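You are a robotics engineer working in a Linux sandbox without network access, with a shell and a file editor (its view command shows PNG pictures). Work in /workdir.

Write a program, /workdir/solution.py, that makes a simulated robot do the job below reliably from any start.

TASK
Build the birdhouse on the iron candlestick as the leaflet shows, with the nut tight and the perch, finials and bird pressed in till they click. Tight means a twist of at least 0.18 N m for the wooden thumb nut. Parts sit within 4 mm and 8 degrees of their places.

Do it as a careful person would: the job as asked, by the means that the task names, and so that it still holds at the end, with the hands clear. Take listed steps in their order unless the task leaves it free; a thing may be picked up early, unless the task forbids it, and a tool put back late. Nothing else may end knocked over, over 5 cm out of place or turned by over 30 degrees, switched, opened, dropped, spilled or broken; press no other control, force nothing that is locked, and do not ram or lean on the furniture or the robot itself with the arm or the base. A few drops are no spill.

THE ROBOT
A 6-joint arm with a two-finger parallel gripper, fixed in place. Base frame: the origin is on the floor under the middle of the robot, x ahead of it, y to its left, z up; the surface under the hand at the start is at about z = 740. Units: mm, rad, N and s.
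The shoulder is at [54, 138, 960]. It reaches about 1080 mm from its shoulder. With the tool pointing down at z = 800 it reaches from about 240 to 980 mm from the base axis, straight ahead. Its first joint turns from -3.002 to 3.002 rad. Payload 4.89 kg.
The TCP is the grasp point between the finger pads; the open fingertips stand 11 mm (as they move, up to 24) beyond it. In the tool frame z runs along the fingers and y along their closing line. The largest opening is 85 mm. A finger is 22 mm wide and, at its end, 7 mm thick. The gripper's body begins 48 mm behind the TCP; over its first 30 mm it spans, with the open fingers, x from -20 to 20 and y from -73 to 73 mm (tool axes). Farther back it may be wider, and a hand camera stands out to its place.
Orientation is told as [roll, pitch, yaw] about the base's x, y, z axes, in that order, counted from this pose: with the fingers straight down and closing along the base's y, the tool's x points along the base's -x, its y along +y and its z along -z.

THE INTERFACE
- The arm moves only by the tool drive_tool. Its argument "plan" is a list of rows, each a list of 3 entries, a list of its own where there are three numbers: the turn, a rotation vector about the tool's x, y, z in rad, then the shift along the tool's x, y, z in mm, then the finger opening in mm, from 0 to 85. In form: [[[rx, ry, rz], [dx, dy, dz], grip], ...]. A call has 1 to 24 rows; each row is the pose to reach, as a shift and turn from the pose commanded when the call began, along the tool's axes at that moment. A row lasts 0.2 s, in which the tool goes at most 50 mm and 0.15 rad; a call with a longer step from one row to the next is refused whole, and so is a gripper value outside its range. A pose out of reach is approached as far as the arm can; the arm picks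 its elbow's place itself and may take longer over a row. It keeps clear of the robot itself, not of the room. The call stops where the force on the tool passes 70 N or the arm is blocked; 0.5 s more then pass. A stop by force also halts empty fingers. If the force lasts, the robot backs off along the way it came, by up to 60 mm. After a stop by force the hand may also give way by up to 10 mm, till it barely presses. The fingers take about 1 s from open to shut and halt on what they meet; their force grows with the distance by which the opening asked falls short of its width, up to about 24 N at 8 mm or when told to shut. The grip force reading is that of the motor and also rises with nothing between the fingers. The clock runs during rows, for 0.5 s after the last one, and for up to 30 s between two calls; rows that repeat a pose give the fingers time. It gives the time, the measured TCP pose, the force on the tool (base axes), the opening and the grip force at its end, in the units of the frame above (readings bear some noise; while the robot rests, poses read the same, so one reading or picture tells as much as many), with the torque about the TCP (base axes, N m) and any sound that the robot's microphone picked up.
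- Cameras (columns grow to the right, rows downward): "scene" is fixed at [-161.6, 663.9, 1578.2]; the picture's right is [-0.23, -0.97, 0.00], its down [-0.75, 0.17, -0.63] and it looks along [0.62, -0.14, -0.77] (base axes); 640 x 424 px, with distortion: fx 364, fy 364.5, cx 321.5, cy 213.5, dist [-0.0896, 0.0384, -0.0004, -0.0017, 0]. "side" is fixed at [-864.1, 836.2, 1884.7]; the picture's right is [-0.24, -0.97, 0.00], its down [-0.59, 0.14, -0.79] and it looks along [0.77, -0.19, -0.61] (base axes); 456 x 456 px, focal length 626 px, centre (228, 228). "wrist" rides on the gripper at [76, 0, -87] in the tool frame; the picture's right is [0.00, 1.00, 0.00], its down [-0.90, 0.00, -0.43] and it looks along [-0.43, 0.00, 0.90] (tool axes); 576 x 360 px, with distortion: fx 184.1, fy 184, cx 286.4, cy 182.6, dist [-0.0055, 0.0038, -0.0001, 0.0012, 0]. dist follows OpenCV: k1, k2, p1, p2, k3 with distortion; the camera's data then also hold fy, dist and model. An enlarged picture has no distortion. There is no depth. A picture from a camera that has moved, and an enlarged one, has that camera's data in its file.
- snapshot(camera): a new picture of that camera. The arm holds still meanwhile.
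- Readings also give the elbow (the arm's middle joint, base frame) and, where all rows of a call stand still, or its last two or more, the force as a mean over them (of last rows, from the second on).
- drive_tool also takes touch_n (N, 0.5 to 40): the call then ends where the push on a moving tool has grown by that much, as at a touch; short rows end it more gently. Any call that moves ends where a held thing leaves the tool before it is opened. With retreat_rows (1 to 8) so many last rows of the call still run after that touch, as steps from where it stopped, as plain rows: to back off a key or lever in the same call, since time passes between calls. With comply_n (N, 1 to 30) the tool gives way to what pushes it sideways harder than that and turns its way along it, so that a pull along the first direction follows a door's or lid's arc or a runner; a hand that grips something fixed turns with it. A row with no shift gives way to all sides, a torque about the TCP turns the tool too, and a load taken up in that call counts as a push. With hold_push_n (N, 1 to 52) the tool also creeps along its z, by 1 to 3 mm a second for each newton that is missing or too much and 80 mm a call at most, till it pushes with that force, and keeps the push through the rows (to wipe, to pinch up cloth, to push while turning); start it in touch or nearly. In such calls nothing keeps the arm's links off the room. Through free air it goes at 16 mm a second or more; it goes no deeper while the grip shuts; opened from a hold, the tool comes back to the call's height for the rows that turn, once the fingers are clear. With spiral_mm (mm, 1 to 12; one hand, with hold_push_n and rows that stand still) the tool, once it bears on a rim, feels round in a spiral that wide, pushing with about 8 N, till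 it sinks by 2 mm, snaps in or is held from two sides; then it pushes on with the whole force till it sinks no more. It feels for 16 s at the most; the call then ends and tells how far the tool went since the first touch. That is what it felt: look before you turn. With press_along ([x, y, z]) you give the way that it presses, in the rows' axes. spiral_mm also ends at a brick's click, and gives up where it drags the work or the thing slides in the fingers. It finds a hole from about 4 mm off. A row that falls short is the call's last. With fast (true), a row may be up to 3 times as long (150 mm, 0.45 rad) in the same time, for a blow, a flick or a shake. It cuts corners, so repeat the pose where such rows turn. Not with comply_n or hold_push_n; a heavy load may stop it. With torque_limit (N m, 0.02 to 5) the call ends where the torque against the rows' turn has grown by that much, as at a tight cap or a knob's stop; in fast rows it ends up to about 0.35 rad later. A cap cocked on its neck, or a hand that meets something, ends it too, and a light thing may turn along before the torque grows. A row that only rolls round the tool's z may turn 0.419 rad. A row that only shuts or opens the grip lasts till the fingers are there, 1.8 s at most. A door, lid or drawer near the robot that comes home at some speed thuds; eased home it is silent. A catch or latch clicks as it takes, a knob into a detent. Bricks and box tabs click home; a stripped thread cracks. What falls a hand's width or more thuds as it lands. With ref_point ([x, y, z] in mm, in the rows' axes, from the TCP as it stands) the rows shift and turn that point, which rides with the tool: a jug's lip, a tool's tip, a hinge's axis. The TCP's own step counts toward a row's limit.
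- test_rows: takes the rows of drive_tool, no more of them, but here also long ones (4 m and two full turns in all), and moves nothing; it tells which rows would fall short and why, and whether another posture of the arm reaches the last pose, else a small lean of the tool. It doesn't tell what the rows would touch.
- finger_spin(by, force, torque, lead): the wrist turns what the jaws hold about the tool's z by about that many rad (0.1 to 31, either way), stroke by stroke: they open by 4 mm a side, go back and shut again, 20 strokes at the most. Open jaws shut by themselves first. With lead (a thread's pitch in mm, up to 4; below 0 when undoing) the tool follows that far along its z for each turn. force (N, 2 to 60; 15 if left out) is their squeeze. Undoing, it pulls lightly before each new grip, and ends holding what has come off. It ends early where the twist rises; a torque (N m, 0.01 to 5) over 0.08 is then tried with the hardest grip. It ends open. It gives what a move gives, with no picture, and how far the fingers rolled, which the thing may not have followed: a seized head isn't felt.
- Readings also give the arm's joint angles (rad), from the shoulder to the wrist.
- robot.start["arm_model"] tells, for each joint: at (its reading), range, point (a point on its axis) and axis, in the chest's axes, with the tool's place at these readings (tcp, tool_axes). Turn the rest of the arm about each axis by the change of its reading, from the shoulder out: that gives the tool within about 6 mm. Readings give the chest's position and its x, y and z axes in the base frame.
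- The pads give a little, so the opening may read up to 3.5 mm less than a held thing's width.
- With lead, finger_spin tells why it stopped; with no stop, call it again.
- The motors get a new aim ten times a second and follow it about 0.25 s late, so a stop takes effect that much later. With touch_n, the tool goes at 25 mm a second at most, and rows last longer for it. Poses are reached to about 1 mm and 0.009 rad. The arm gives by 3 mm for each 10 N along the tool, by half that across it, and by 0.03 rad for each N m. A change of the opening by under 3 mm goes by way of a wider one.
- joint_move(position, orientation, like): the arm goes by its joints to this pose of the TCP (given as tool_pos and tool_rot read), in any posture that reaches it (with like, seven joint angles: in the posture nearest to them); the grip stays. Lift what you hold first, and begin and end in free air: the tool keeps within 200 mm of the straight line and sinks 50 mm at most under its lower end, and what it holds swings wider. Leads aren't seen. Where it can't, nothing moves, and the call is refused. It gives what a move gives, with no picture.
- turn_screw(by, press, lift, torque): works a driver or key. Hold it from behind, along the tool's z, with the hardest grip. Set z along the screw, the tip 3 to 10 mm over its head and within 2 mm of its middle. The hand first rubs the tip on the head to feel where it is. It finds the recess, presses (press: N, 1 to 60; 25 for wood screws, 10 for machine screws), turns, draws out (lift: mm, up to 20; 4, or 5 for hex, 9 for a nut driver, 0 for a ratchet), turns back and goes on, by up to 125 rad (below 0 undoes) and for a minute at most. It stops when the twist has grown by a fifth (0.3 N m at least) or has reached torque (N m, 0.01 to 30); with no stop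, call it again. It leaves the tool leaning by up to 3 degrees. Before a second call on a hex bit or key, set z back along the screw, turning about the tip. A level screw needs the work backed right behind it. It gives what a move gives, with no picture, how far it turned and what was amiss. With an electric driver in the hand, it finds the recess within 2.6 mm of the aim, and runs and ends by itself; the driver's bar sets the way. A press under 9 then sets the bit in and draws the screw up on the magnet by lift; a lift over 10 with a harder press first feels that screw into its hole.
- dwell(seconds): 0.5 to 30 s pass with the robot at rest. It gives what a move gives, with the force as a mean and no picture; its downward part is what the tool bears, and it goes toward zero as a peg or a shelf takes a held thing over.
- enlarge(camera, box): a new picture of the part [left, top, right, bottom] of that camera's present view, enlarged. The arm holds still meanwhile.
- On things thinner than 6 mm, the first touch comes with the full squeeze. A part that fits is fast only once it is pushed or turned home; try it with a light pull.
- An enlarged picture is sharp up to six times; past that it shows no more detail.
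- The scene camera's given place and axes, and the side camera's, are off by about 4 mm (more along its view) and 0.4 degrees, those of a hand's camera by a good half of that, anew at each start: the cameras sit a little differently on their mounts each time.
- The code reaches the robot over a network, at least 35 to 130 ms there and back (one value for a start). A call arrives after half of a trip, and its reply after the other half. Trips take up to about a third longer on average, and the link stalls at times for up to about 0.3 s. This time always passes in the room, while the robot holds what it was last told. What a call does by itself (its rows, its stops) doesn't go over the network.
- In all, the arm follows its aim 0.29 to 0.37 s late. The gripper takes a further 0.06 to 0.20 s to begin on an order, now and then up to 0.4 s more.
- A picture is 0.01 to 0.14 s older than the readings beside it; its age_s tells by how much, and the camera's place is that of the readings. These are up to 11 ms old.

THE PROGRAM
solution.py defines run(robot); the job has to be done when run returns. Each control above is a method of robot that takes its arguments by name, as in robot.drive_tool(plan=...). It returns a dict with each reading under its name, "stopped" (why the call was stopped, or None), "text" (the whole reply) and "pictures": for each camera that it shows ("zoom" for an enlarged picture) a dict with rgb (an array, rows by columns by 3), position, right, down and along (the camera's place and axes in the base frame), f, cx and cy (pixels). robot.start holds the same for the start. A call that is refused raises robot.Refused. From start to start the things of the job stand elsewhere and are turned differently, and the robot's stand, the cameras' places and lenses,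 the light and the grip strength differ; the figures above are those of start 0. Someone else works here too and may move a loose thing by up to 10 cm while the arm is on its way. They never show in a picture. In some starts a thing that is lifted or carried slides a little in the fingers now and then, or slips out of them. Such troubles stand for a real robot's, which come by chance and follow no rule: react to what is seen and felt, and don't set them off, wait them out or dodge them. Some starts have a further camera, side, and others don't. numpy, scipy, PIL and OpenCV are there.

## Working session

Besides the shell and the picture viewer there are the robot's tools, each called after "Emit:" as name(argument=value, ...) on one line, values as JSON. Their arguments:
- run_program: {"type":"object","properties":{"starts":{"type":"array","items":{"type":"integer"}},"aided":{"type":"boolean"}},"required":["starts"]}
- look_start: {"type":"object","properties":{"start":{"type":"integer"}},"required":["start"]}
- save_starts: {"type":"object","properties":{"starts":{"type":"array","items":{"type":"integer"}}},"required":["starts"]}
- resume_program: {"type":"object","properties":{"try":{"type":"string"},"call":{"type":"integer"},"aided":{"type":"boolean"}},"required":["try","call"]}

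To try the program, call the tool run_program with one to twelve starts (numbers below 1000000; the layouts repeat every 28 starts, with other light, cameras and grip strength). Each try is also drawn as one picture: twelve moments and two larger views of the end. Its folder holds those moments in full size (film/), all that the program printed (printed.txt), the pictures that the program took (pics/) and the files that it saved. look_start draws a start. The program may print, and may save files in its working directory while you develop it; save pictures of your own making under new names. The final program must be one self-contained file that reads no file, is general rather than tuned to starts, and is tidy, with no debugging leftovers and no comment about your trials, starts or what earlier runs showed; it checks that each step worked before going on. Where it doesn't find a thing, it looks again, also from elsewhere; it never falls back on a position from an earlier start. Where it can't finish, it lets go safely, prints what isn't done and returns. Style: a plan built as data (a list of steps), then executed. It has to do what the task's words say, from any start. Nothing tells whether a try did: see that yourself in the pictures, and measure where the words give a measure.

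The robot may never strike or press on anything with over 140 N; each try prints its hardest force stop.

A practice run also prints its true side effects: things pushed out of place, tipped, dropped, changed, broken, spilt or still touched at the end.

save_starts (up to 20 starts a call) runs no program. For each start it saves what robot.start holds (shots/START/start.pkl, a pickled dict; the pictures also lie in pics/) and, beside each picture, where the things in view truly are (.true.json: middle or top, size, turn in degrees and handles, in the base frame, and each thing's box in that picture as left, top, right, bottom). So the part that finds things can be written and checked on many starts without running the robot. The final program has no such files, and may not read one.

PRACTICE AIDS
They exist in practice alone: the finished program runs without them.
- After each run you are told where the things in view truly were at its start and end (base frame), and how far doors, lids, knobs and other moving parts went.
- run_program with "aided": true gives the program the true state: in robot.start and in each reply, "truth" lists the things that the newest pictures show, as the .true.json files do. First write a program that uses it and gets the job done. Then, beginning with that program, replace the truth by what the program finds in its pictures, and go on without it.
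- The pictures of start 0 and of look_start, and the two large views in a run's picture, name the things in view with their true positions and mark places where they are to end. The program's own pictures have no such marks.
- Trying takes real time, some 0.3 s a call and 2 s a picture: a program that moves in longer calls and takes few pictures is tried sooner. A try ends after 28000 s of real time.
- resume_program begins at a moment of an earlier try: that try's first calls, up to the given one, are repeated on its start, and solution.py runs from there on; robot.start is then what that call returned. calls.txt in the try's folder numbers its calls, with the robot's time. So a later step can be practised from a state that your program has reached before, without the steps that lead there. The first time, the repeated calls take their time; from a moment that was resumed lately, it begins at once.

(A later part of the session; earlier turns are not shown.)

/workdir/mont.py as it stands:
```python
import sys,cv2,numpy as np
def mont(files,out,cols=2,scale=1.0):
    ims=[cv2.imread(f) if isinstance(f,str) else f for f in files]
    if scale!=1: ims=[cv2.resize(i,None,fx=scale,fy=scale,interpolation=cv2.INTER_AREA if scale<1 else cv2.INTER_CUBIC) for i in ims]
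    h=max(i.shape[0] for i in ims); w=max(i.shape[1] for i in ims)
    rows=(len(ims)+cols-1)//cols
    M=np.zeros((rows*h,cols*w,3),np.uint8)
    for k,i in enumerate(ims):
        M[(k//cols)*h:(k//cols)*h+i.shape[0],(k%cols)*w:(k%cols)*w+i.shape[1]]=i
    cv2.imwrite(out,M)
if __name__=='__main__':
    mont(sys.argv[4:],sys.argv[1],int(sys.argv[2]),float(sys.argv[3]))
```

View /tmp/m.png

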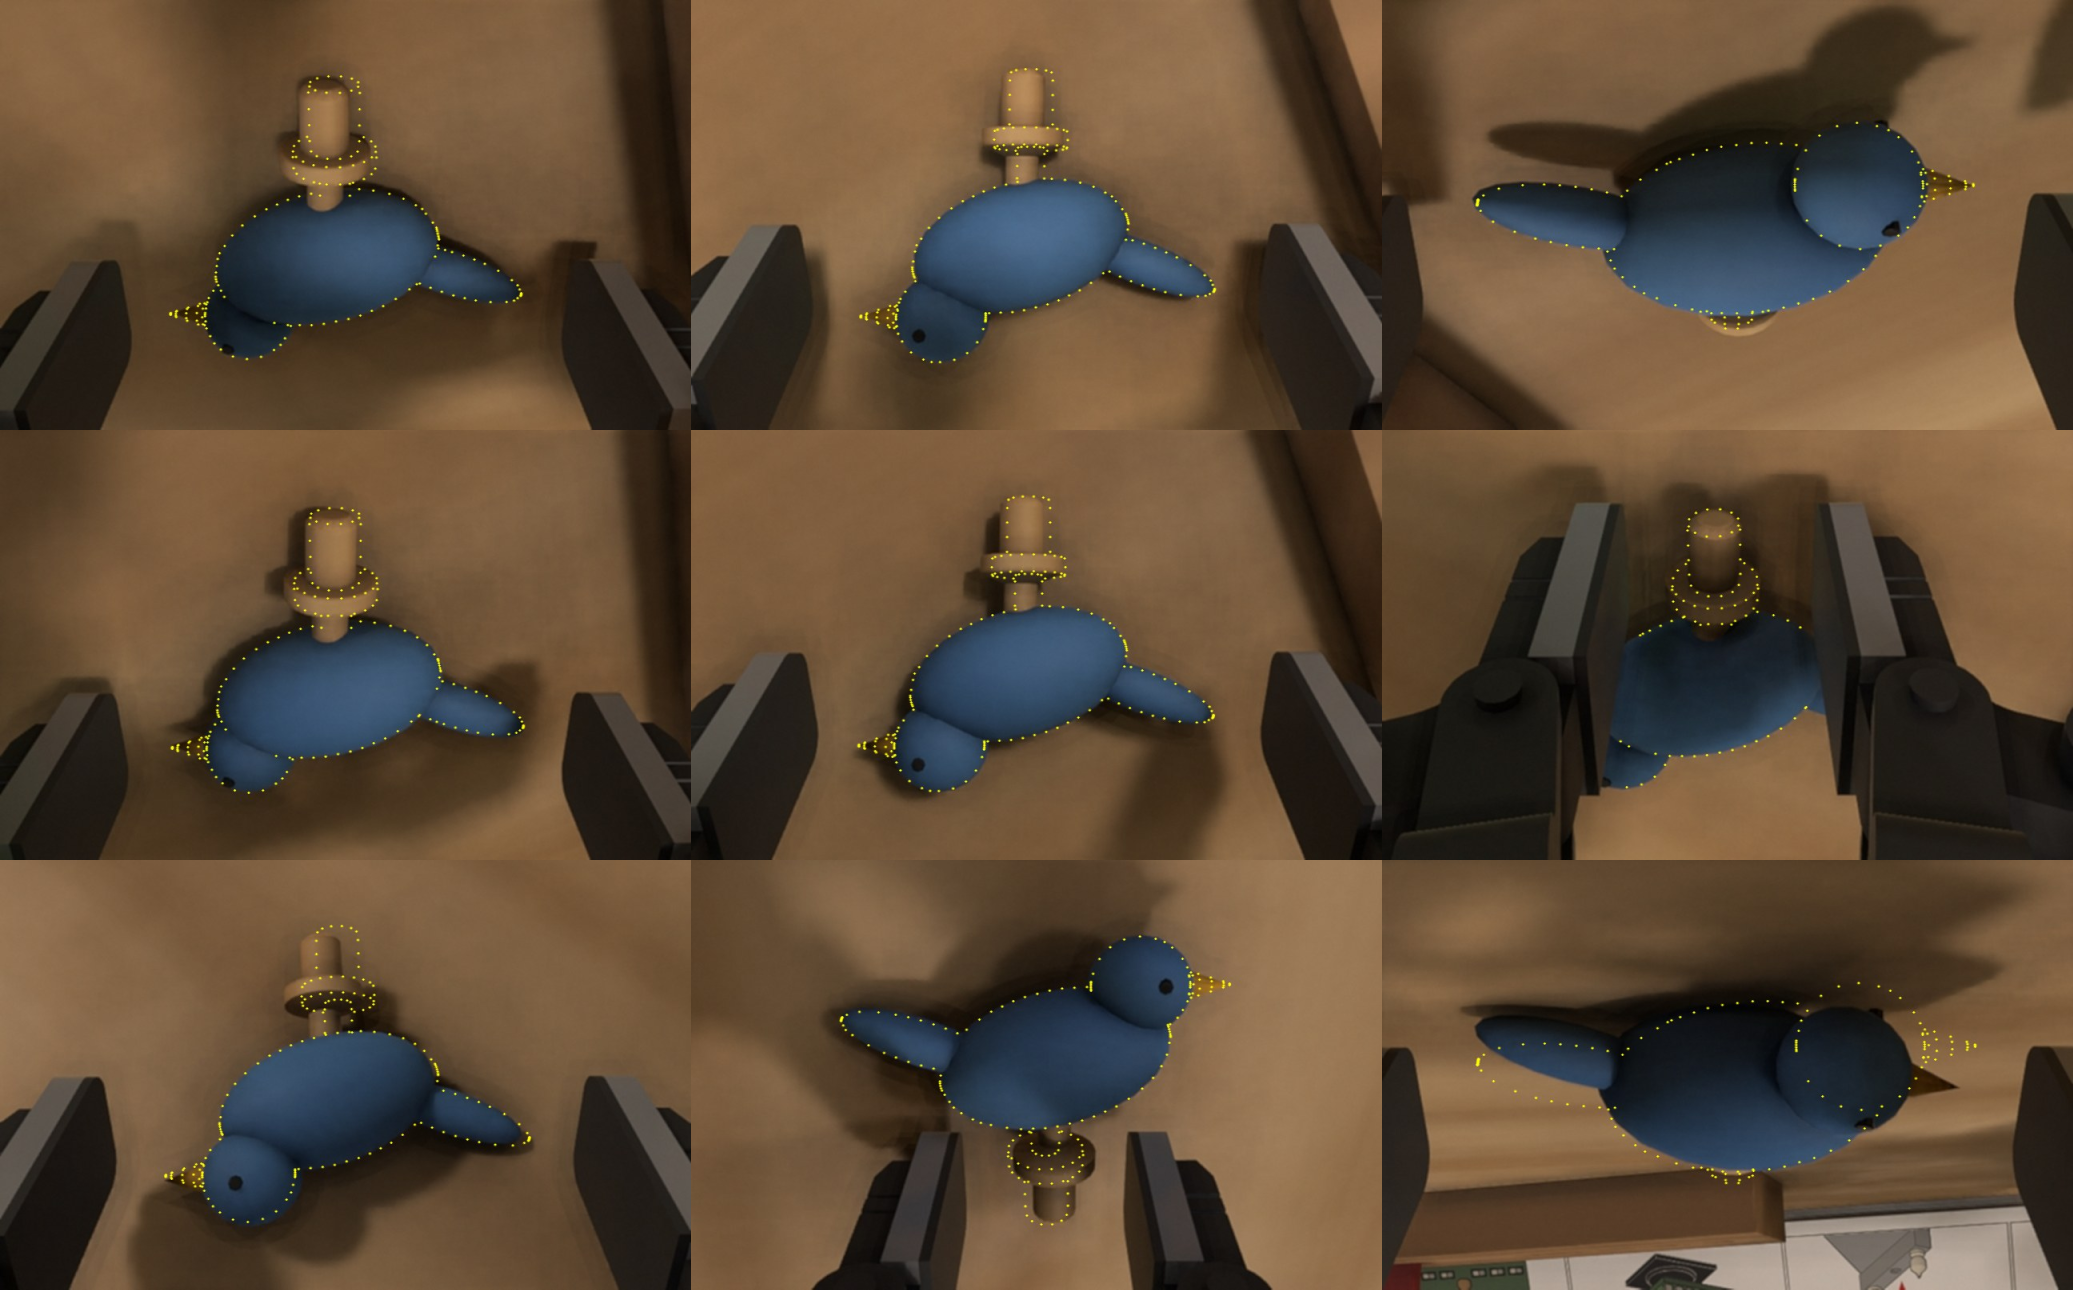

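```bash
cd /workdir; for s in 1 11 12 13; do echo == $s; sed -n '/LET GO bird/,$p' runs/025_start$s/log.txt | grep -B4 'could not be grasped' | grep -v '^--' | awk '/drive/{printf "%s ", $NF} /!!/{print ""}' | tr '\n' ';'; echo; done; sed -n '/LET GO bird/,$p' runs/025_start12/log.txt | grep -v '^    #' | cut -c1-150 | head -50
```

```text
== 1
w57.5 w79.5 w79.5 ;w57.6 w79.5 w79.5 ;w55.6 w79.1 w79.1 ;w57.8 w79.5 w79.5 ;w79.2 w24.0 w79.0 w79.0 ;w21.6 w79.7 w79.7 ;w22.1 w78.5 w78.5 ;w21.4 w79.7 w79.7 ;w57.3 w79.0 w79.0 ;
== 11
w79.6 thud w79.7 w79.7 ;w79.4 w22.6 w79.6 w79.6 ;w22.2 w78.9 w78.9 ;w79.2 w57.7 w79.0 w79.0 ;w79.2 w21.7 w79.2 w79.2 ;w79.8 w57.7 w79.2 w79.2 ;w79.0 w57.3 w79.5 w79.5 ;w16.4 w79.3 w79.3 ;w79.3 w57.5 w79.7 w79.7 ;w79.0 w23.8 w78.8 w78.8 ;w57.4 w79.5 w79.5 ;w79.2 commande w79.5 w79.5 ;w79.0 w57.6 w78.7 w78.7 ;
== 12
w79.1 w57.9 w79.5 w79.5 ;w79.2 w41.6 w79.4 w79.4 ;w52.2 w79.0 w79.0 ;w24.2 w78.6 w78.6 ;w57.0 w79.6 w79.6 ;w79.2 w57.7 w79.6 w79.6 ;w0.0 w38.7 w38.7 ;w15.9 w79.3 w79.3 ;w55.0 w79.5 w79.5 ;w79.2 w24.8 w78.9 w78.9 ;
== 13
w23.2 w79.6 w79.6 ;w79.6 w57.4 w78.8 w78.8 ;w57.5 w79.3 w79.3 ;w57.6 w79.3 w79.3 ;w57.6 w79.1 w79.6 ;w57.4 w79.1 w79.1 ;w57.2 w79.2 w79.2 ;w79.1 w16.4 w79.2 w79.2 ;w57.7 w79.7 w79.7 ;w79.2 w57.6 w79.5 w79.5 ;w79.3 w57.8 w79.0 w79.0 ;w57.5 w79.9 w79.9 ;w57.7 w79.2 w79.2 ;w57.6 w79.0 w79.0 ;w57.8 w79.2 w79.2 ;w79.1 w57.5 w79.3 w79.3 ;
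LET GO bird at [373. 676. 246.]
  !! travel Trouble the bird slipped out
RECOVER bird 371.9 676.0 949.9 / 0.6 -0.4 54.2
  v182 pin_down bird ok 0.68 0.65 0.64 0.57 0.40 | -0.5 -0.4 0.1 / 0.2 0.7 1.3
  v186 settle bird FAIL  | 0.0 0.0 0.0 / -0.0 -0.0 0.0
RECOVERED found bird at [337. 652. 750.] up [ 0.13 -0.97  0.2 ] in None
PICK bird -> roof cost 5.8 off 14 lean -8 w63 play 0 real 2462
  v187 locate bird ok 0.71 0.75 | 1.3 0.2 0.2 / 0.2 -1.5 0.3
  v188 pick bird ok 0.76 | -0.7 -0.1 0.1 / -1.3 0.4 0.2
  !! pick Trouble the bird could not be grasped
RECOVER bird 337.4 637.4 747.5 / -79.9 -2.2 -9.6
  v192 pin_down bird ok 0.65 0.65 0.61 0.58 0.53 | -0.8 0.5 0.0 / 0.4 1.3 -9.8
  v196 settle bird FAIL  | 0.0 0.0 0.0 / -0.0 0.0 -0.0
RECOVERED found bird at [339. 651. 751.] up [-0.01 -0.98  0.22] in None
PICK bird -> roof cost 4.3 off 13 lean 1 w63 play 0 real 2554
  v197 locate bird ok 0.71 0.71 | 0.4 -0.0 -0.3 / -0.0 -2.4 0.5
  v198 pick bird ok 0.67 | 0.5 -0.0 -0.2 / -0.5 -1.4 -0.3
  !! pick Trouble the bird could not be grasped
RECOVER bird 340.2 635.9 747.9 / -77.9 1.4 -1.5
  v202 pin_down bird ok 0.64 0.63 0.60 0.59 0.50 | -1.0 -1.5 -0.3 / -2.1 1.1 -3.9
  v206 settle bird FAIL  | 0.0 0.0 0.0 / 0.0 -0.0 -0.0
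RECOVERED found bird at [336. 652. 751.] up [ 0.1  -0.97  0.21] in None
PICK bird -> roof cost 5.6 off 21 lean -6 w63 play 0 real 2635
  v207 locate bird ok 0.69 0.69 | 0.1 0.1 0.2 / 0.0 -0.2 0.0
  v208 pick bird ok 0.76 | -0.2 0.0 0.2 / 0.6 -0.1 0.1
  !! pick Trouble the bird could not be grasped
RECOVER bird 334.7 637.0 747.5 / -77.4 2.7 -13.3
  v212 pin_down bird ok 0.69 0.67 0.61 0.56 0.47 | 0.2 1.7 0.3 / 1.0 0.5 -3.7
  v216 settle bird FAIL  | 0.0 0.0 0.0 / -0.0 0.0 0.0
RECOVERED found bird at [343. 651. 752.] up [-0.15 -0.98  0.12] in None
PICK bird -> roof cost 7.2 off 39 lean 9 w63 play 0 real 2712
  v217 locate bird ok 0.65 0.67 | -0.5 0.1 0.7 / 0.2 1.1 -0.1
  v218 pick bird ok 0.72 | 0.1 -0.0 0.0 / 0.3 0.0 0.1
  !! pick Trouble the bird could not be grasped
RECOVER bird 342.7 636.7 749.7 / -81.8 11.0 2.1
  v222 pin_down bird ok 0.65 0.64 0.58 0.52 0.50 | 0.2 0.2 -0.1 / 0.7 0.3 -1.5
  v226 settle bird FAIL  | 0.0 0.0 0.0 / 0.0 0.0 -0.0
RECOVERED found bird at [341. 643. 751.] up [ 0.11 -0.98  0.18] in None
PICK bird -> roof cost 6.2 off 22 lean -6 w63 play 0 real 2796
  v227 locate bird ok 0.70 0.70 | 0.0 0.0 0.4 / -0.0 0.1 -0.0
  v228 pick bird ok 0.76 | 0.2 0.1 0.2 / 0.8 -0.3 0.1
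  !! pick Trouble the bird could not be grasped
RECOVER bird 350.7 631.8 748.1 / -74.7 -27.7 23.7
  v232 pin_down bird ok 0.65 0.63 0.63 0.59 0.50 | -0.9 0.8 -0.0 / 2.1 1.4 -2.4
  v236 settle bird FAIL  | 0.0 0.0 0.0 / -0.0 0.0 0.0
RECOVERED found bird at [344. 645. 752.] up [-0.14 -0.98  0.13] in None
PICK bird -> roof cost 7.7 off 11 lean 8 w63 play 0 real 2875
  v237 locate bird ok 0.76 0.77 | -0.0 0.0 -0.0 / 0.0 0.0 -0.0
  v238 pick bird ok 0.74 | 0.2 -0.0 0.1 / 0.3 0.0 0.2
  !! pick Trouble the bird could not be grasped
```

```bash
cd /workdir; sed -n '/LET GO picket/,$p' runs/025_start4/log.txt | cut -c1-150 | grep -v "p\[.*, 9[0-9][0-9]\.[0-9]\]\|p\[.*, 10[0-9][0-9]\.[0-9]\]" | head -60; sed -n '/LET GO picket/,$p' runs/025_start4/log.txt | grep "PICK\|RECOVERED" | cut -c1-100
```

```text
LET GO picket 6 at [676. 308. 149.]
  !! travel Trouble the picket 6 slipped out
RECOVER picket 6 675.6 304.8 836.5 / -12.2 13.7 89.4
    #798 t1507.1 drive 3  p[803.5, 205.3, 845.5] F[-0.2, -0.4, -0.5] w85.3   
  v155 pin_down picket 6 ok 0.82 0.79 0.77 0.75 0.60 | -0.9 0.3 -0.4 / -0.3 0.7 2.6
  v159 settle picket 6 ok 0.77 | 0.0 0.1 0.0 / 0.1 -0.1 0.5
  v163 pin_down roof ok 0.87 0.87 | 0.5 -0.1 -0.1 / -0.0 -0.0 0.2
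  v167 pin_down picket rack ok 0.64 0.64 | 0.4 0.8 0.1 / 0.1 0.0 0.0
RECOVERED found picket 6 at [680. 342. 747.] up [-1. -0. -0.] in None
PICK picket 6 -> floor cost 9.1 off 32 lean -0 w6 play 0 real 1894
    #801 t1524.2 drive 2  p[803.0, 205.3, 876.3] F[-0.6, 1.3, -0.3] w12.5   
    #802 t1527.4 drive 11  p[713.2, 369.8, 874.0] F[-0.9, -2.1, 0.3] w12.5   
    #803 t1528.8 drive 3  p[713.9, 371.2, 823.0] F[0.4, -0.1, -0.5] w12.5   
  v168 locate picket 6 ok 0.86 0.86 | 0.0 0.4 0.6 / 0.2 -0.0 -0.0
    #806 t1531.7 drive 4  p[695.4, 354.6, 782.4] F[0.2, 0.0, 0.1] w12.5   
    #807 t1533.1 drive 4 {'touch_n': 6} p[692.2, 352.4, 776.9] F[0.6, -0.3, 0.1] w12.5 stopped in row 4: the force on the tool changed by as much a  
    #808 t1534.0 drive 1  p[692.4, 352.5, 776.9] F[-0.6, 0.6, -0.4] w12.5   
    #809 t1535.8 drive 5  p[716.7, 373.2, 827.9] F[-0.8, 0.4, -1.1] w12.5   
  !! pick Trouble the picket 6 could not be grasped
RECOVER picket 6 660.3 325.3 747.4 / -31.7 85.9 31.7
    #834 t1585.5 drive 3  p[802.8, 205.1, 847.0] F[-0.2, 0.5, -0.4] w85.4   
  v172 pin_down picket 6 ok 0.71 0.67 0.67 0.58 0.44 | -0.9 -0.2 0.1 / -0.0 0.6 1.3
  v176 settle picket 6 ok 0.73 | 0.3 0.5 0.2 / 0.1 0.2 4.2
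  v180 pin_down roof ok 0.85 0.85 | 0.2 0.1 0.0 / 0.0 0.0 0.1
  v184 pin_down picket rack ok 0.58 0.58 | -0.2 0.2 -0.6 / -0.0 0.1 -0.0
RECOVERED found picket 6 at [680. 341. 747.] up [-1. -0. -0.] in None
PICK picket 6 -> floor cost 11.2 off 32 lean -0 w6 play 0 real 1971
    #837 t1602.4 drive 2  p[802.5, 205.2, 876.6] F[-0.9, 0.8, 0.1] w22.3   
    #838 t1605.4 drive 11  p[712.5, 370.5, 876.5] F[0.1, -0.9, -0.2] w12.6   
    #839 t1606.8 drive 3  p[713.1, 369.5, 822.3] F[1.1, 0.1, -0.1] w12.6   
  v185 locate picket 6 ok 0.98 0.98 | -0.0 0.5 0.5 / 0.2 0.0 0.0
    #842 t1609.6 drive 4  p[695.3, 354.5, 783.2] F[-0.9, 0.1, 0.7] w12.6   
    #843 t1611.0 drive 4 {'touch_n': 6} p[692.8, 352.3, 777.0] F[-0.5, 0.7, 0.8] w12.6 stopped in row 4: the force on the tool changed by as much a  
    #844 t1612.0 drive 1  p[693.0, 352.4, 777.0] F[-0.5, 0.2, -0.1] w12.6   
    #845 t1613.7 drive 5  p[717.1, 373.2, 827.3] F[-0.5, -0.4, 0.1] w12.6   
  !! pick Trouble the picket 6 could not be grasped
RECOVER picket 6 660.2 325.1 747.4 / -31.7 85.9 31.7
    #870 t1664.5 drive 3  p[803.1, 206.1, 845.0] F[0.3, -0.3, -0.4] w85.0   
  v189 pin_down picket 6 ok 0.77 0.76 0.75 0.64 0.54 | -0.8 -0.0 -0.2 / 0.0 -0.8 -0.0
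  v193 settle picket 6 ok 0.76 | 0.3 -0.0 0.0 / -0.1 -0.1 0.9
  v197 pin_down roof ok 0.84 0.84 | -0.3 -0.2 0.0 / -0.0 0.0 -0.1
  v201 pin_down picket rack ok 0.59 0.58 | -0.0 0.1 0.1 / -0.0 -0.0 0.1
RECOVERED found picket 6 at [680. 342. 747.] up [-1. -0.  0.] in None
PICK picket 6 -> floor cost 13.2 off 32 lean -0 w6 play 0 real 2056
    #873 t1680.6 drive 2  p[803.8, 205.2, 874.3] F[0.0, -0.6, -1.2] w19.7   
    #874 t1683.6 drive 11  p[713.3, 369.5, 875.4] F[0.0, 0.5, -0.1] w13.0   
    #875 t1685.9 drive 3  p[712.9, 370.6, 823.6] F[0.6, -0.2, 0.0] w13.0   
  v202 locate picket 6 ok 0.99 0.99 | 0.0 -0.1 0.4 / -0.1 0.0 0.0
    #878 t1688.7 drive 4  p[693.8, 355.1, 783.0] F[0.2, 0.6, 0.4] w13.0   
    #879 t1690.2 drive 4 {'touch_n': 6} p[691.6, 352.6, 776.6] F[-0.1, -0.3, 1.1] w13.0 stopped in row 4: the force on the tool changed by as much a  
    #880 t1691.1 drive 1  p[691.8, 352.7, 776.7] F[0.2, -0.1, 0.1] w13.0   
    #881 t1692.9 drive 5  p[715.9, 371.9, 828.3] F[-1.1, -0.6, -0.4] w13.0   
  !! pick Trouble the picket 6 could not be grasped
RECOVER picket 6 660.7 325.0 747.4 / -31.9 85.8 31.9
    #905 t1741.8 drive 3  p[803.1, 205.2, 843.9] F[-0.1, 0.1, -0.5] w85.3   
  v206 pin_down picket 6 ok 0.80 0.73 0.68 0.64 0.62 | -1.6 0.2 -0.4 / 0.1 0.0 4.5
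  v210 settle picket 6 ok 0.78 | 0.3 0.0 0.0 / 0.1 -0.4 -0.2
  v214 pin_down roof ok 0.87 0.87 | 0.2 0.0 -0.1 / 0.0 0.0 0.1
  v218 pin_down picket rack ok 0.59 0.59 | 0.2 0.9 -0.0 / -0.0 -0.0 0.1
RECOVERED found picket 6 at [680. 342. 747.] up [-1.  0.  0.] in None
RECOVERED found picket 6 at [680. 342. 747.] up [-1. -0. -0.] in None
PICK picket 6 -> floor cost 9.1 off 32 lean -0 w6 play 0 real 1894
RECOVERED found picket 6 at [680. 341. 747.] up [-1. -0. -0.] in None
PICK picket 6 -> floor cost 11.2 off 32 lean -0 w6 play 0 real 1971
RECOVERED found picket 6 at [680. 342. 747.] up [-1. -0.  0.] in None
PICK picket 6 -> floor cost 13.2 off 32 lean -0 w6 play 0 real 2056
RECOVERED found picket 6 at [680. 342. 747.] up [-1.  0.  0.] in None
PICK picket 6 -> floor cost 15.2 off 32 lean 0 w6 play 0 real 2131
RECOVERED found picket 6 at [680. 342. 747.] up [-1.  0.  0.] in None
PICK picket 6 -> None cost 6.5 off 32 lean 0 w6 play 0 real 2215
RECOVERED found picket 6 at [680. 342. 747.] up [ 1. -0. -0.] in None
PICK picket 6 -> floor cost 17.4 off 32 lean 0 w6 play 0 real 2293
RECOVERED found picket 6 at [680. 342. 747.] up [-1.  0. -0.] in None
PICK picket 6 -> floor cost 18.8 off 32 lean 0 w6 play 0 real 2378
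RECOVERED found picket 6 at [680. 341. 747.] up [ 1. -0. -0.] in None
PICK picket 6 -> floor cost 20.9 off 32 lean 0 w6 play 0 real 2472
RECOVERED found picket 6 at [680. 342. 747.] up [-1.  0.  0.] in None
PICK picket 6 -> floor cost 12.1 off 32 lean 0 w6 play 0 real 2559
RECOVERED found picket 6 at [680. 342. 747.] up [-1.  0. -0.] in None
PICK picket 6 -> floor cost 23.1 off 32 lean 0 w6 play 0 real 2640
RECOVERED found picket 6 at [680. 342. 747.] up [-1. -0.  0.] in None
PICK picket 6 -> None cost 8.7 off 45 lean -0 w6 play 0 real 2725
RECOVERED found picket 6 at [680. 341. 747.] up [-1. -0.  0.] in None
PICK picket 6 -> None cost 11.0 off 32 lean -0 w6 play 0 real 2807
RECOVERED found picket 6 at [680. 342. 747.] up [ 1. -0. -0.] in None
PICK picket 6 -> floor cost 16.5 off 32 lean 0 w6 play 0 real 2885
RECOVERED found picket 6 at [680. 341. 747.] up [ 1.  0. -0.] in None
PICK picket 6 -> None cost 15.1 off 32 lean -0 w6 play 0 real 2970
RECOVERED found picket 6 at [680. 342. 747.] up [-1.  0.  0.] in None
PICK picket 6 -> None cost 17.3 off 32 lean 0 w6 play 0 real 3052
RECOVERED found picket 6 at [680. 342. 747.] up [ 1. -0.  0.] in None
PICK picket 6 -> None cost 19.4 off 32 lean 0 w6 play 0 real 3142
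RECOVERED found picket 6 at [680. 342. 747.] up [-1.  0. -0.] in None
PICK picket 3 -> floor cost 3.5 off 45 lean -0 w6 play 0 real 3222
PICK roof -> floor cost 0.9 off 0 lean -0 w19 play 0 real 3277
```

```bash
cd /workdir; python3 mont.py /tmp/m.png 3 0.8 runs/025_start4/v15[2-5]_pin* runs/025_start4/v168_* runs/025_start4/v185_*
```

```text
(no output)
```

View /tmp/m.png

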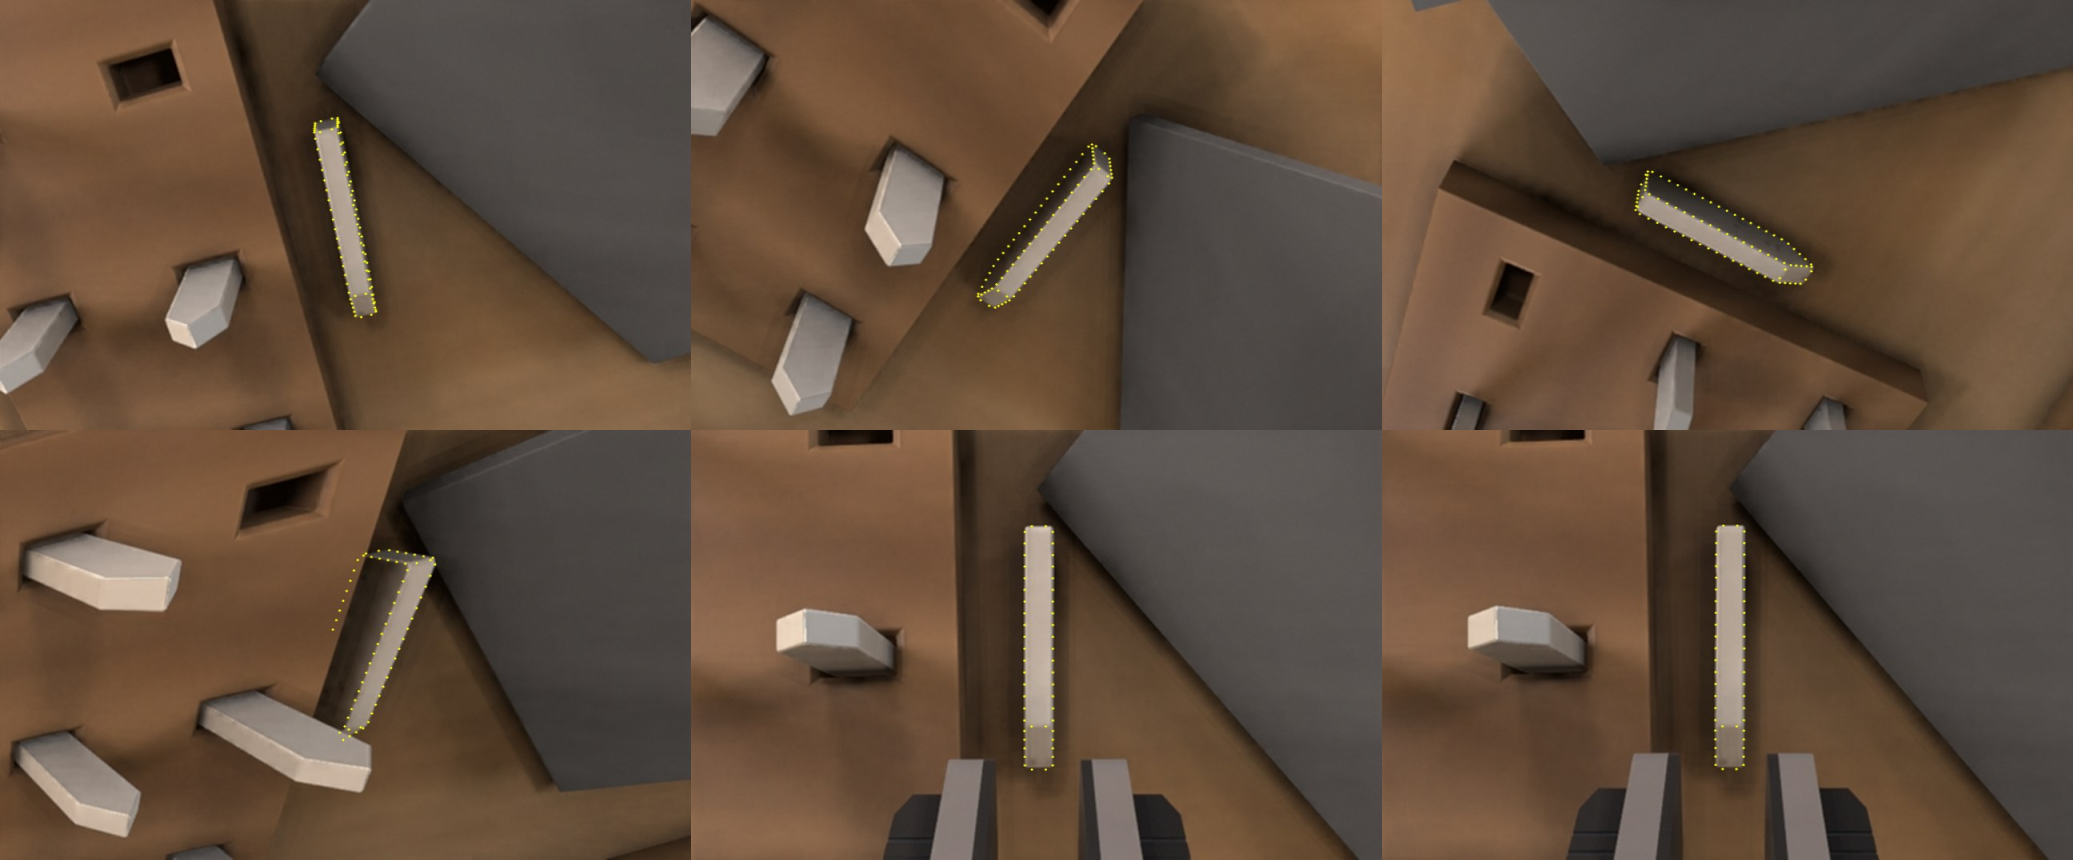

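```bash
cd /workdir; sed -n '/LET GO wall/,$p' runs/025_start5/log.txt | cut -c1-150 | grep -v "p\[.*, 9[0-9][0-9]\.[0-9]\]\|p\[.*, 10[0-9][0-9]\.[0-9]\]" | head -40; cat runs/025_start5/printed.txt | tail -12 | cut -c1-200; ls runs/025_start5/*.jpg | tail -12
```

```text
LET GO wall 2 at [555. 576. 202.]
  !! travel Trouble the wall 2 slipped out
RECOVER wall 2 554.9 576.1 862.0 / -0.0 0.4 -158.5
    #420 t911.7 drive 6  p[724.4, 539.3, 868.8] F[-0.6, 0.9, -0.4] w85.4   
  v79 pin_down wall 2 ok 0.70 0.58 0.58 0.54 0.54 | 1.4 2.7 77.0 / 16.9 178.9 -8.6
  v83 settle wall 2 FAIL  | 0.0 0.0 0.0 / -0.0 0.0 -0.0
  v87 pin_down roof ok 0.85 0.85 | -0.2 0.3 0.3 / 0.1 0.1 -0.0
  v91 pin_down candlestick ok 0.69 0.69 | -0.2 -0.4 -0.0 / -0.0 -0.0 0.0
RECOVERED found wall 2 at [547. 630. 755.] up [-0.09 -0.99  0.04] in None
PICK wall 2 -> None cost 6.5 off 35 lean -5 w71 play 0 real 1190
    #423 t931.1 drive 2  p[726.0, 540.8, 898.7] F[-0.1, -0.2, 0.0] w85.4   
    #424 t936.4 drive 23  p[594.3, 612.7, 898.6] F[0.6, 0.1, -0.4] w85.4   
    #425 t937.9 drive 4  p[595.7, 612.1, 825.8] F[0.5, 0.1, -0.3] w85.4   
  v92 locate wall 2 ok 0.92 0.92 | -0.8 -0.1 -0.0 / 0.1 0.6 -0.0
    #428 t940.6 drive 4  p[568.5, 620.4, 786.2] F[0.2, 0.1, -0.5] w85.4   
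    #429 t942.1 drive 4 {'touch_n': 6} p[557.7, 623.8, 770.2] F[0.0, -0.6, 0.2] w85.4   
  v93 pick wall 2 ok 0.84 | 0.1 -0.1 -0.1 / 0.4 0.1 -0.2
    #432 t944.2 drive 1  p[559.7, 624.1, 770.3] F[1.2, 0.0, 0.0] w85.4   
    #433 t946.2 drive 1  p[559.8, 624.0, 770.3] F[0.1, 0.2, 0.0] w70.3   
    #434 t947.5 drive 3  p[561.3, 625.1, 781.2] F[-0.2, 0.8, -0.1] w70.3   
  !! travel Trouble there is no clear way for the hand
  !! travel Trouble there is no clear way for the hand
  !! travel Trouble there is no clear way for the hand
  !! travel Trouble there is no clear way for the hand
  !! travel Trouble there is no clear way for the hand
  !! travel Trouble there is no clear way for the hand
  !! travel Trouble there is no clear way for the hand
  !! travel Trouble there is no clear way for the hand
  !! travel Trouble there is no clear way for the hand
  !! travel Trouble there is no clear way for the hand
  !! travel Trouble there is no clear way for the hand
  !! travel Trouble there is no clear way for the hand
  !! travel Trouble there is no clear way for the hand
  !! travel Trouble there is no clear way for the hand
  !! travel Trouble there is no clear way for the hand
  !! travel Trouble there is no clear way for the hand
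  !! travel Trouble there is no clear way for the hand
  !! travel Trouble there is no clear way for the hand
  !! travel Trouble there is no clear way for the hand
  !! travel Trouble there is no clear way for the hand
 ~~~~~~~~~~~^^^^^^^
  File "solution.py", line 2061, in g
    try: r = f(self, *a, **k)
             ~^^^^^^^^^^^^^^^
  File "solution.py", line 1419, in travel
    for leg in (low, *self.scene.route(start, goal, opening, self.obstacles(), self.load())):
                      ~~~~~~~~~~~~~~~~^^^^^^^^^^^^^^^^^^^^^^^^^^^^^^^^^^^^^^^^^^^^^^^^^^^^^
  File "solution.py", line 1364, in route
    raise Trouble("there is no clear way for the hand")
<run_path>.Trouble: there is no clear way for the hand

calls 434 real 1277
runs/025_start5/v082_settle_wall_2_FAIL.jpg
runs/025_start5/v083_settle_wall_2_FAIL.jpg
runs/025_start5/v084_pin_down_roof.jpg
runs/025_start5/v085_pin_down_roof.jpg
runs/025_start5/v086_pin_down_roof.jpg
runs/025_start5/v087_pin_down_roof.jpg
runs/025_start5/v088_pin_down_candlestick.jpg
runs/025_start5/v089_pin_down_candlestick.jpg
runs/025_start5/v090_pin_down_candlestick.jpg
runs/025_start5/v091_pin_down_candlestick.jpg
runs/025_start5/v092_locate_wall_2.jpg
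runs/025_start5/v093_pick_wall_2.jpg
```

```bash
cd /workdir; sed -n '/LET GO perch/,/STEP 7/p' runs/025_start10/log.txt | cut -c1-130 | grep -v '^    #' | head -120
```

```text
LET GO perch at [388. 685. 149.]
  !! travel Trouble the perch slipped out
RECOVER perch 396.2 693.4 842.6 / 9.7 -19.6 -2.5
  v133 pin_down perch ok 0.65 0.65 0.65 0.65 0.65 | -1.9 0.1 2.8 / 4.8 1.7 129.1
  v137 settle perch ok 0.64 | -0.2 -0.0 -0.0 / 0.2 -0.5 0.0
RECOVERED found perch at [362. 671. 747.] up [ 1.   -0.    0.05] in None
PICK perch -> front gable cost 4.8 off 3 lean 0 w16 play 0 real 1377
  v138 locate perch ok 0.66 0.68 | -0.0 0.2 0.3 / -0.1 0.0 -0.0
  v139 pick perch ok 0.68 | 0.0 -0.1 -0.4 / -0.0 0.3 -0.0
  v141 examine perch ok 0.63 0.69 | -1.1 0.1 0.3 / 0.1 2.8 -0.0
  snug 0.68 of 0.97
  v142 locate candlestick FAIL 0.33 0.33 | 0.0 0.0 0.0 / -0.0 0.0 -0.0
  v143 locate candlestick FAIL 0.33 0.33 | 0.0 0.0 0.0 / -0.0 0.0 -0.0
  v144 search candlestick FAIL  | 0.0 0.0 0.0 / -0.0 0.0 -0.0
  v145 search candlestick ok 0.61 0.61 0.61 0.61 0.61 | -0.1 -0.0 -0.0 / -0.0 0.0 -0.2
  v146 locate candlestick FAIL 0.34 0.34 | 0.0 0.0 0.0 / 0.0 0.0 -0.0
  v147 locate candlestick FAIL 0.34 0.34 | 0.0 0.0 0.0 / 0.0 0.0 -0.0
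  v148 search candlestick FAIL  | 0.0 0.0 0.0 / 0.0 0.0 -0.0
  v149 search candlestick ok 0.61 0.61 0.61 0.61 0.61 | -0.4 0.0 -0.0 / -0.0 0.0 0.0
  v150 locate candlestick FAIL 0.33 0.33 | 0.0 0.0 0.0 / 0.0 -0.0 -0.0
  v151 locate candlestick FAIL 0.33 0.33 | 0.0 0.0 0.0 / 0.0 -0.0 -0.0
  v152 search candlestick FAIL  | 0.0 0.0 0.0 / 0.0 -0.0 -0.0
  v153 search candlestick ok 0.62 0.62 0.62 0.62 0.62 | 0.1 0.1 -0.0 / -0.0 0.0 -0.0
  v154 locate candlestick FAIL 0.32 0.32 | 0.0 0.0 0.0 / -0.0 -0.0 -0.0
  v155 locate candlestick FAIL 0.32 0.32 | 0.0 0.0 0.0 / -0.0 -0.0 -0.0
  v156 search candlestick FAIL  | 0.0 0.0 0.0 / -0.0 -0.0 -0.0
  v157 search candlestick ok 0.63 0.63 0.63 0.62 0.62 | -0.1 -0.3 -0.1 / 0.0 0.0 0.0
  v158 locate candlestick FAIL 0.35 0.35 | 0.0 0.0 0.0 / 0.0 0.0 0.0
  v159 locate candlestick FAIL 0.35 0.35 | 0.0 0.0 0.0 / 0.0 0.0 0.0
  v160 search candlestick FAIL  | 0.0 0.0 0.0 / 0.0 0.0 0.0
  v161 search candlestick ok 0.61 0.61 0.61 0.61 0.61 | -0.2 0.3 -0.0 / 0.0 0.0 -0.1
  v162 locate candlestick FAIL 0.33 0.34 | 0.0 0.0 0.0 / 0.0 -0.0 0.0
  v163 locate candlestick FAIL 0.33 0.34 | 0.0 0.0 0.0 / 0.0 -0.0 0.0
  v164 search candlestick FAIL  | 0.0 0.0 0.0 / 0.0 -0.0 0.0
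  v165 search candlestick ok 0.61 0.61 0.61 0.61 0.61 | 0.3 0.1 0.0 / 0.0 0.0 -0.0
  !! line_up Trouble the perch could not be lined up
  v167 examine perch ok 0.73 | 0.9 -0.1 -0.5 / -0.3 -1.9 -0.0
  snug 0.70 of 0.68
  v168 locate candlestick FAIL 0.32 0.32 | 0.0 0.0 0.0 / -0.0 -0.0 -0.0
  v169 locate candlestick FAIL 0.32 0.32 | 0.0 0.0 0.0 / -0.0 -0.0 -0.0
  v170 search candlestick FAIL  | 0.0 0.0 0.0 / -0.0 -0.0 -0.0
  v171 search candlestick ok 0.61 0.61 0.61 0.61 0.61 | -0.1 -0.2 0.0 / -0.0 0.0 0.1
  v172 locate candlestick FAIL 0.35 0.35 | 0.0 0.0 0.0 / -0.0 0.0 -0.0
  v173 locate candlestick FAIL 0.35 0.35 | 0.0 0.0 0.0 / -0.0 0.0 -0.0
  v174 search candlestick FAIL  | 0.0 0.0 0.0 / -0.0 0.0 -0.0
  v175 search candlestick ok 0.62 0.62 0.62 0.62 0.62 | 0.1 0.4 -0.0 / 0.0 0.0 -0.0
  v176 locate candlestick FAIL 0.34 0.34 | 0.0 0.0 0.0 / 0.0 -0.0 -0.0
  v177 locate candlestick FAIL 0.34 0.34 | 0.0 0.0 0.0 / 0.0 -0.0 -0.0
  v178 search candlestick FAIL  | 0.0 0.0 0.0 / 0.0 -0.0 -0.0
  v179 search candlestick ok 0.62 0.63 0.62 0.62 0.62 | 0.2 -0.5 -0.0 / -0.0 -0.0 -0.0
  v180 locate candlestick FAIL 0.33 0.33 | 0.0 0.0 0.0 / 0.0 0.0 0.0
  v181 locate candlestick FAIL 0.33 0.33 | 0.0 0.0 0.0 / 0.0 0.0 0.0
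  v182 search candlestick FAIL  | 0.0 0.0 0.0 / 0.0 0.0 0.0
  v183 search candlestick ok 0.60 0.60 0.60 0.60 0.59 | -0.8 -0.0 -0.0 / -0.0 0.0 0.0
  v184 locate candlestick FAIL 0.34 0.34 | 0.0 0.0 0.0 / 0.0 -0.0 0.0
  v185 locate candlestick FAIL 0.34 0.34 | 0.0 0.0 0.0 / 0.0 -0.0 0.0
  v186 search candlestick FAIL  | 0.0 0.0 0.0 / 0.0 -0.0 0.0
  v187 search candlestick ok 0.61 0.61 0.61 0.61 0.61 | 0.5 0.4 -0.0 / 0.0 0.0 0.0
  v188 locate candlestick FAIL 0.32 0.32 | 0.0 0.0 0.0 / 0.0 0.0 -0.0
  v189 locate candlestick FAIL 0.32 0.32 | 0.0 0.0 0.0 / 0.0 0.0 -0.0
  v190 search candlestick FAIL  | 0.0 0.0 0.0 / 0.0 0.0 -0.0
  v191 search candlestick ok 0.61 0.62 0.62 0.61 0.61 | 0.0 -0.2 0.0 / -0.0 0.0 -0.0
  !! line_up Trouble the perch could not be lined up
  v193 examine perch ok 0.73 | 0.2 0.0 -0.4 / -0.1 -0.2 0.0
  snug 0.72 of 0.70
  snug 0.67 of 0.72
  lined up for None
  left 0.2 0.1 -1.4 / 0.0 -0.2 -0.1
  v194 check perch ok 0.59 0.60 | -0.9 0.3 -0.8 / 0.1 -0.6 0.0
  check True 1.3 0.6
PICK perch -> front gable cost 4.5 off 2 lean -0 w16 play 0 real 1931
  v195 locate perch ok 0.68 0.68 | 0.0 -0.1 -1.7 / 0.2 0.0 0.0
  v196 pick perch ok 0.67 | 0.1 0.2 -0.6 / -0.1 0.2 -0.0
  v198 examine perch ok 0.76 | 0.7 -0.4 1.1 / -0.4 1.2 0.0
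  snug 0.78 of 0.72
  v199 locate candlestick ok 0.66 0.66 | -0.2 -0.1 0.3 / -0.1 -0.1 0.3
  snug 0.79 of 0.78
  v200 refine candlestick ok 0.52 | -0.1 -0.1 -0.1 / 0.0 -0.0 0.1
  v201 refine front gable FAIL 0.25 | 0.0 0.0 0.0 / -0.0 -0.0 0.0
  lined up for front gable
  left 0.0 -0.4 1.3 / -0.2 0.1 0.1
  left -0.1 -0.3 -0.6 / 0.2 -0.0 0.1
  v202 check perch ok 0.79 0.79 | 0.4 -0.1 -0.0 / -0.4 0.3 -0.0
  check True 0.4 0.5
STEP 7 call 735
```

```bash
cd /workdir; python3 mont.py /tmp/m.png 3 0.8 runs/025_start10/v142_* runs/025_start10/v145_* runs/025_start10/v199_* runs/025_start5/v088_* runs/025_start5/v092_* runs/025_start5/v093_*; grep -n "LET GO perch" -A60 runs/025_start10/log.txt | grep -B4 -m1 "v142" | cut -c1-140
```

```text
482-    #553 t1133.6 drive 5  p[399.8, 686.4, 821.2] F[0.1, -0.1, 0.0] w15.8   
483-    #554 t1135.3 drive 5  p[398.6, 686.2, 932.7] F[0.3, -0.5, -0.5] w15.8   
484-    #555 t1139.7 drive 18  p[494.7, 694.0, 931.8] F[1.1, 0.0, 0.3] w15.8   
485-    #556 t1140.9 drive 2  p[503.8, 693.3, 931.1] F[0.2, -0.1, -0.1] w15.8   
486-  v142 locate candlestick FAIL 0.33 0.33 | 0.0 0.0 0.0 / -0.0 0.0 -0.0
```

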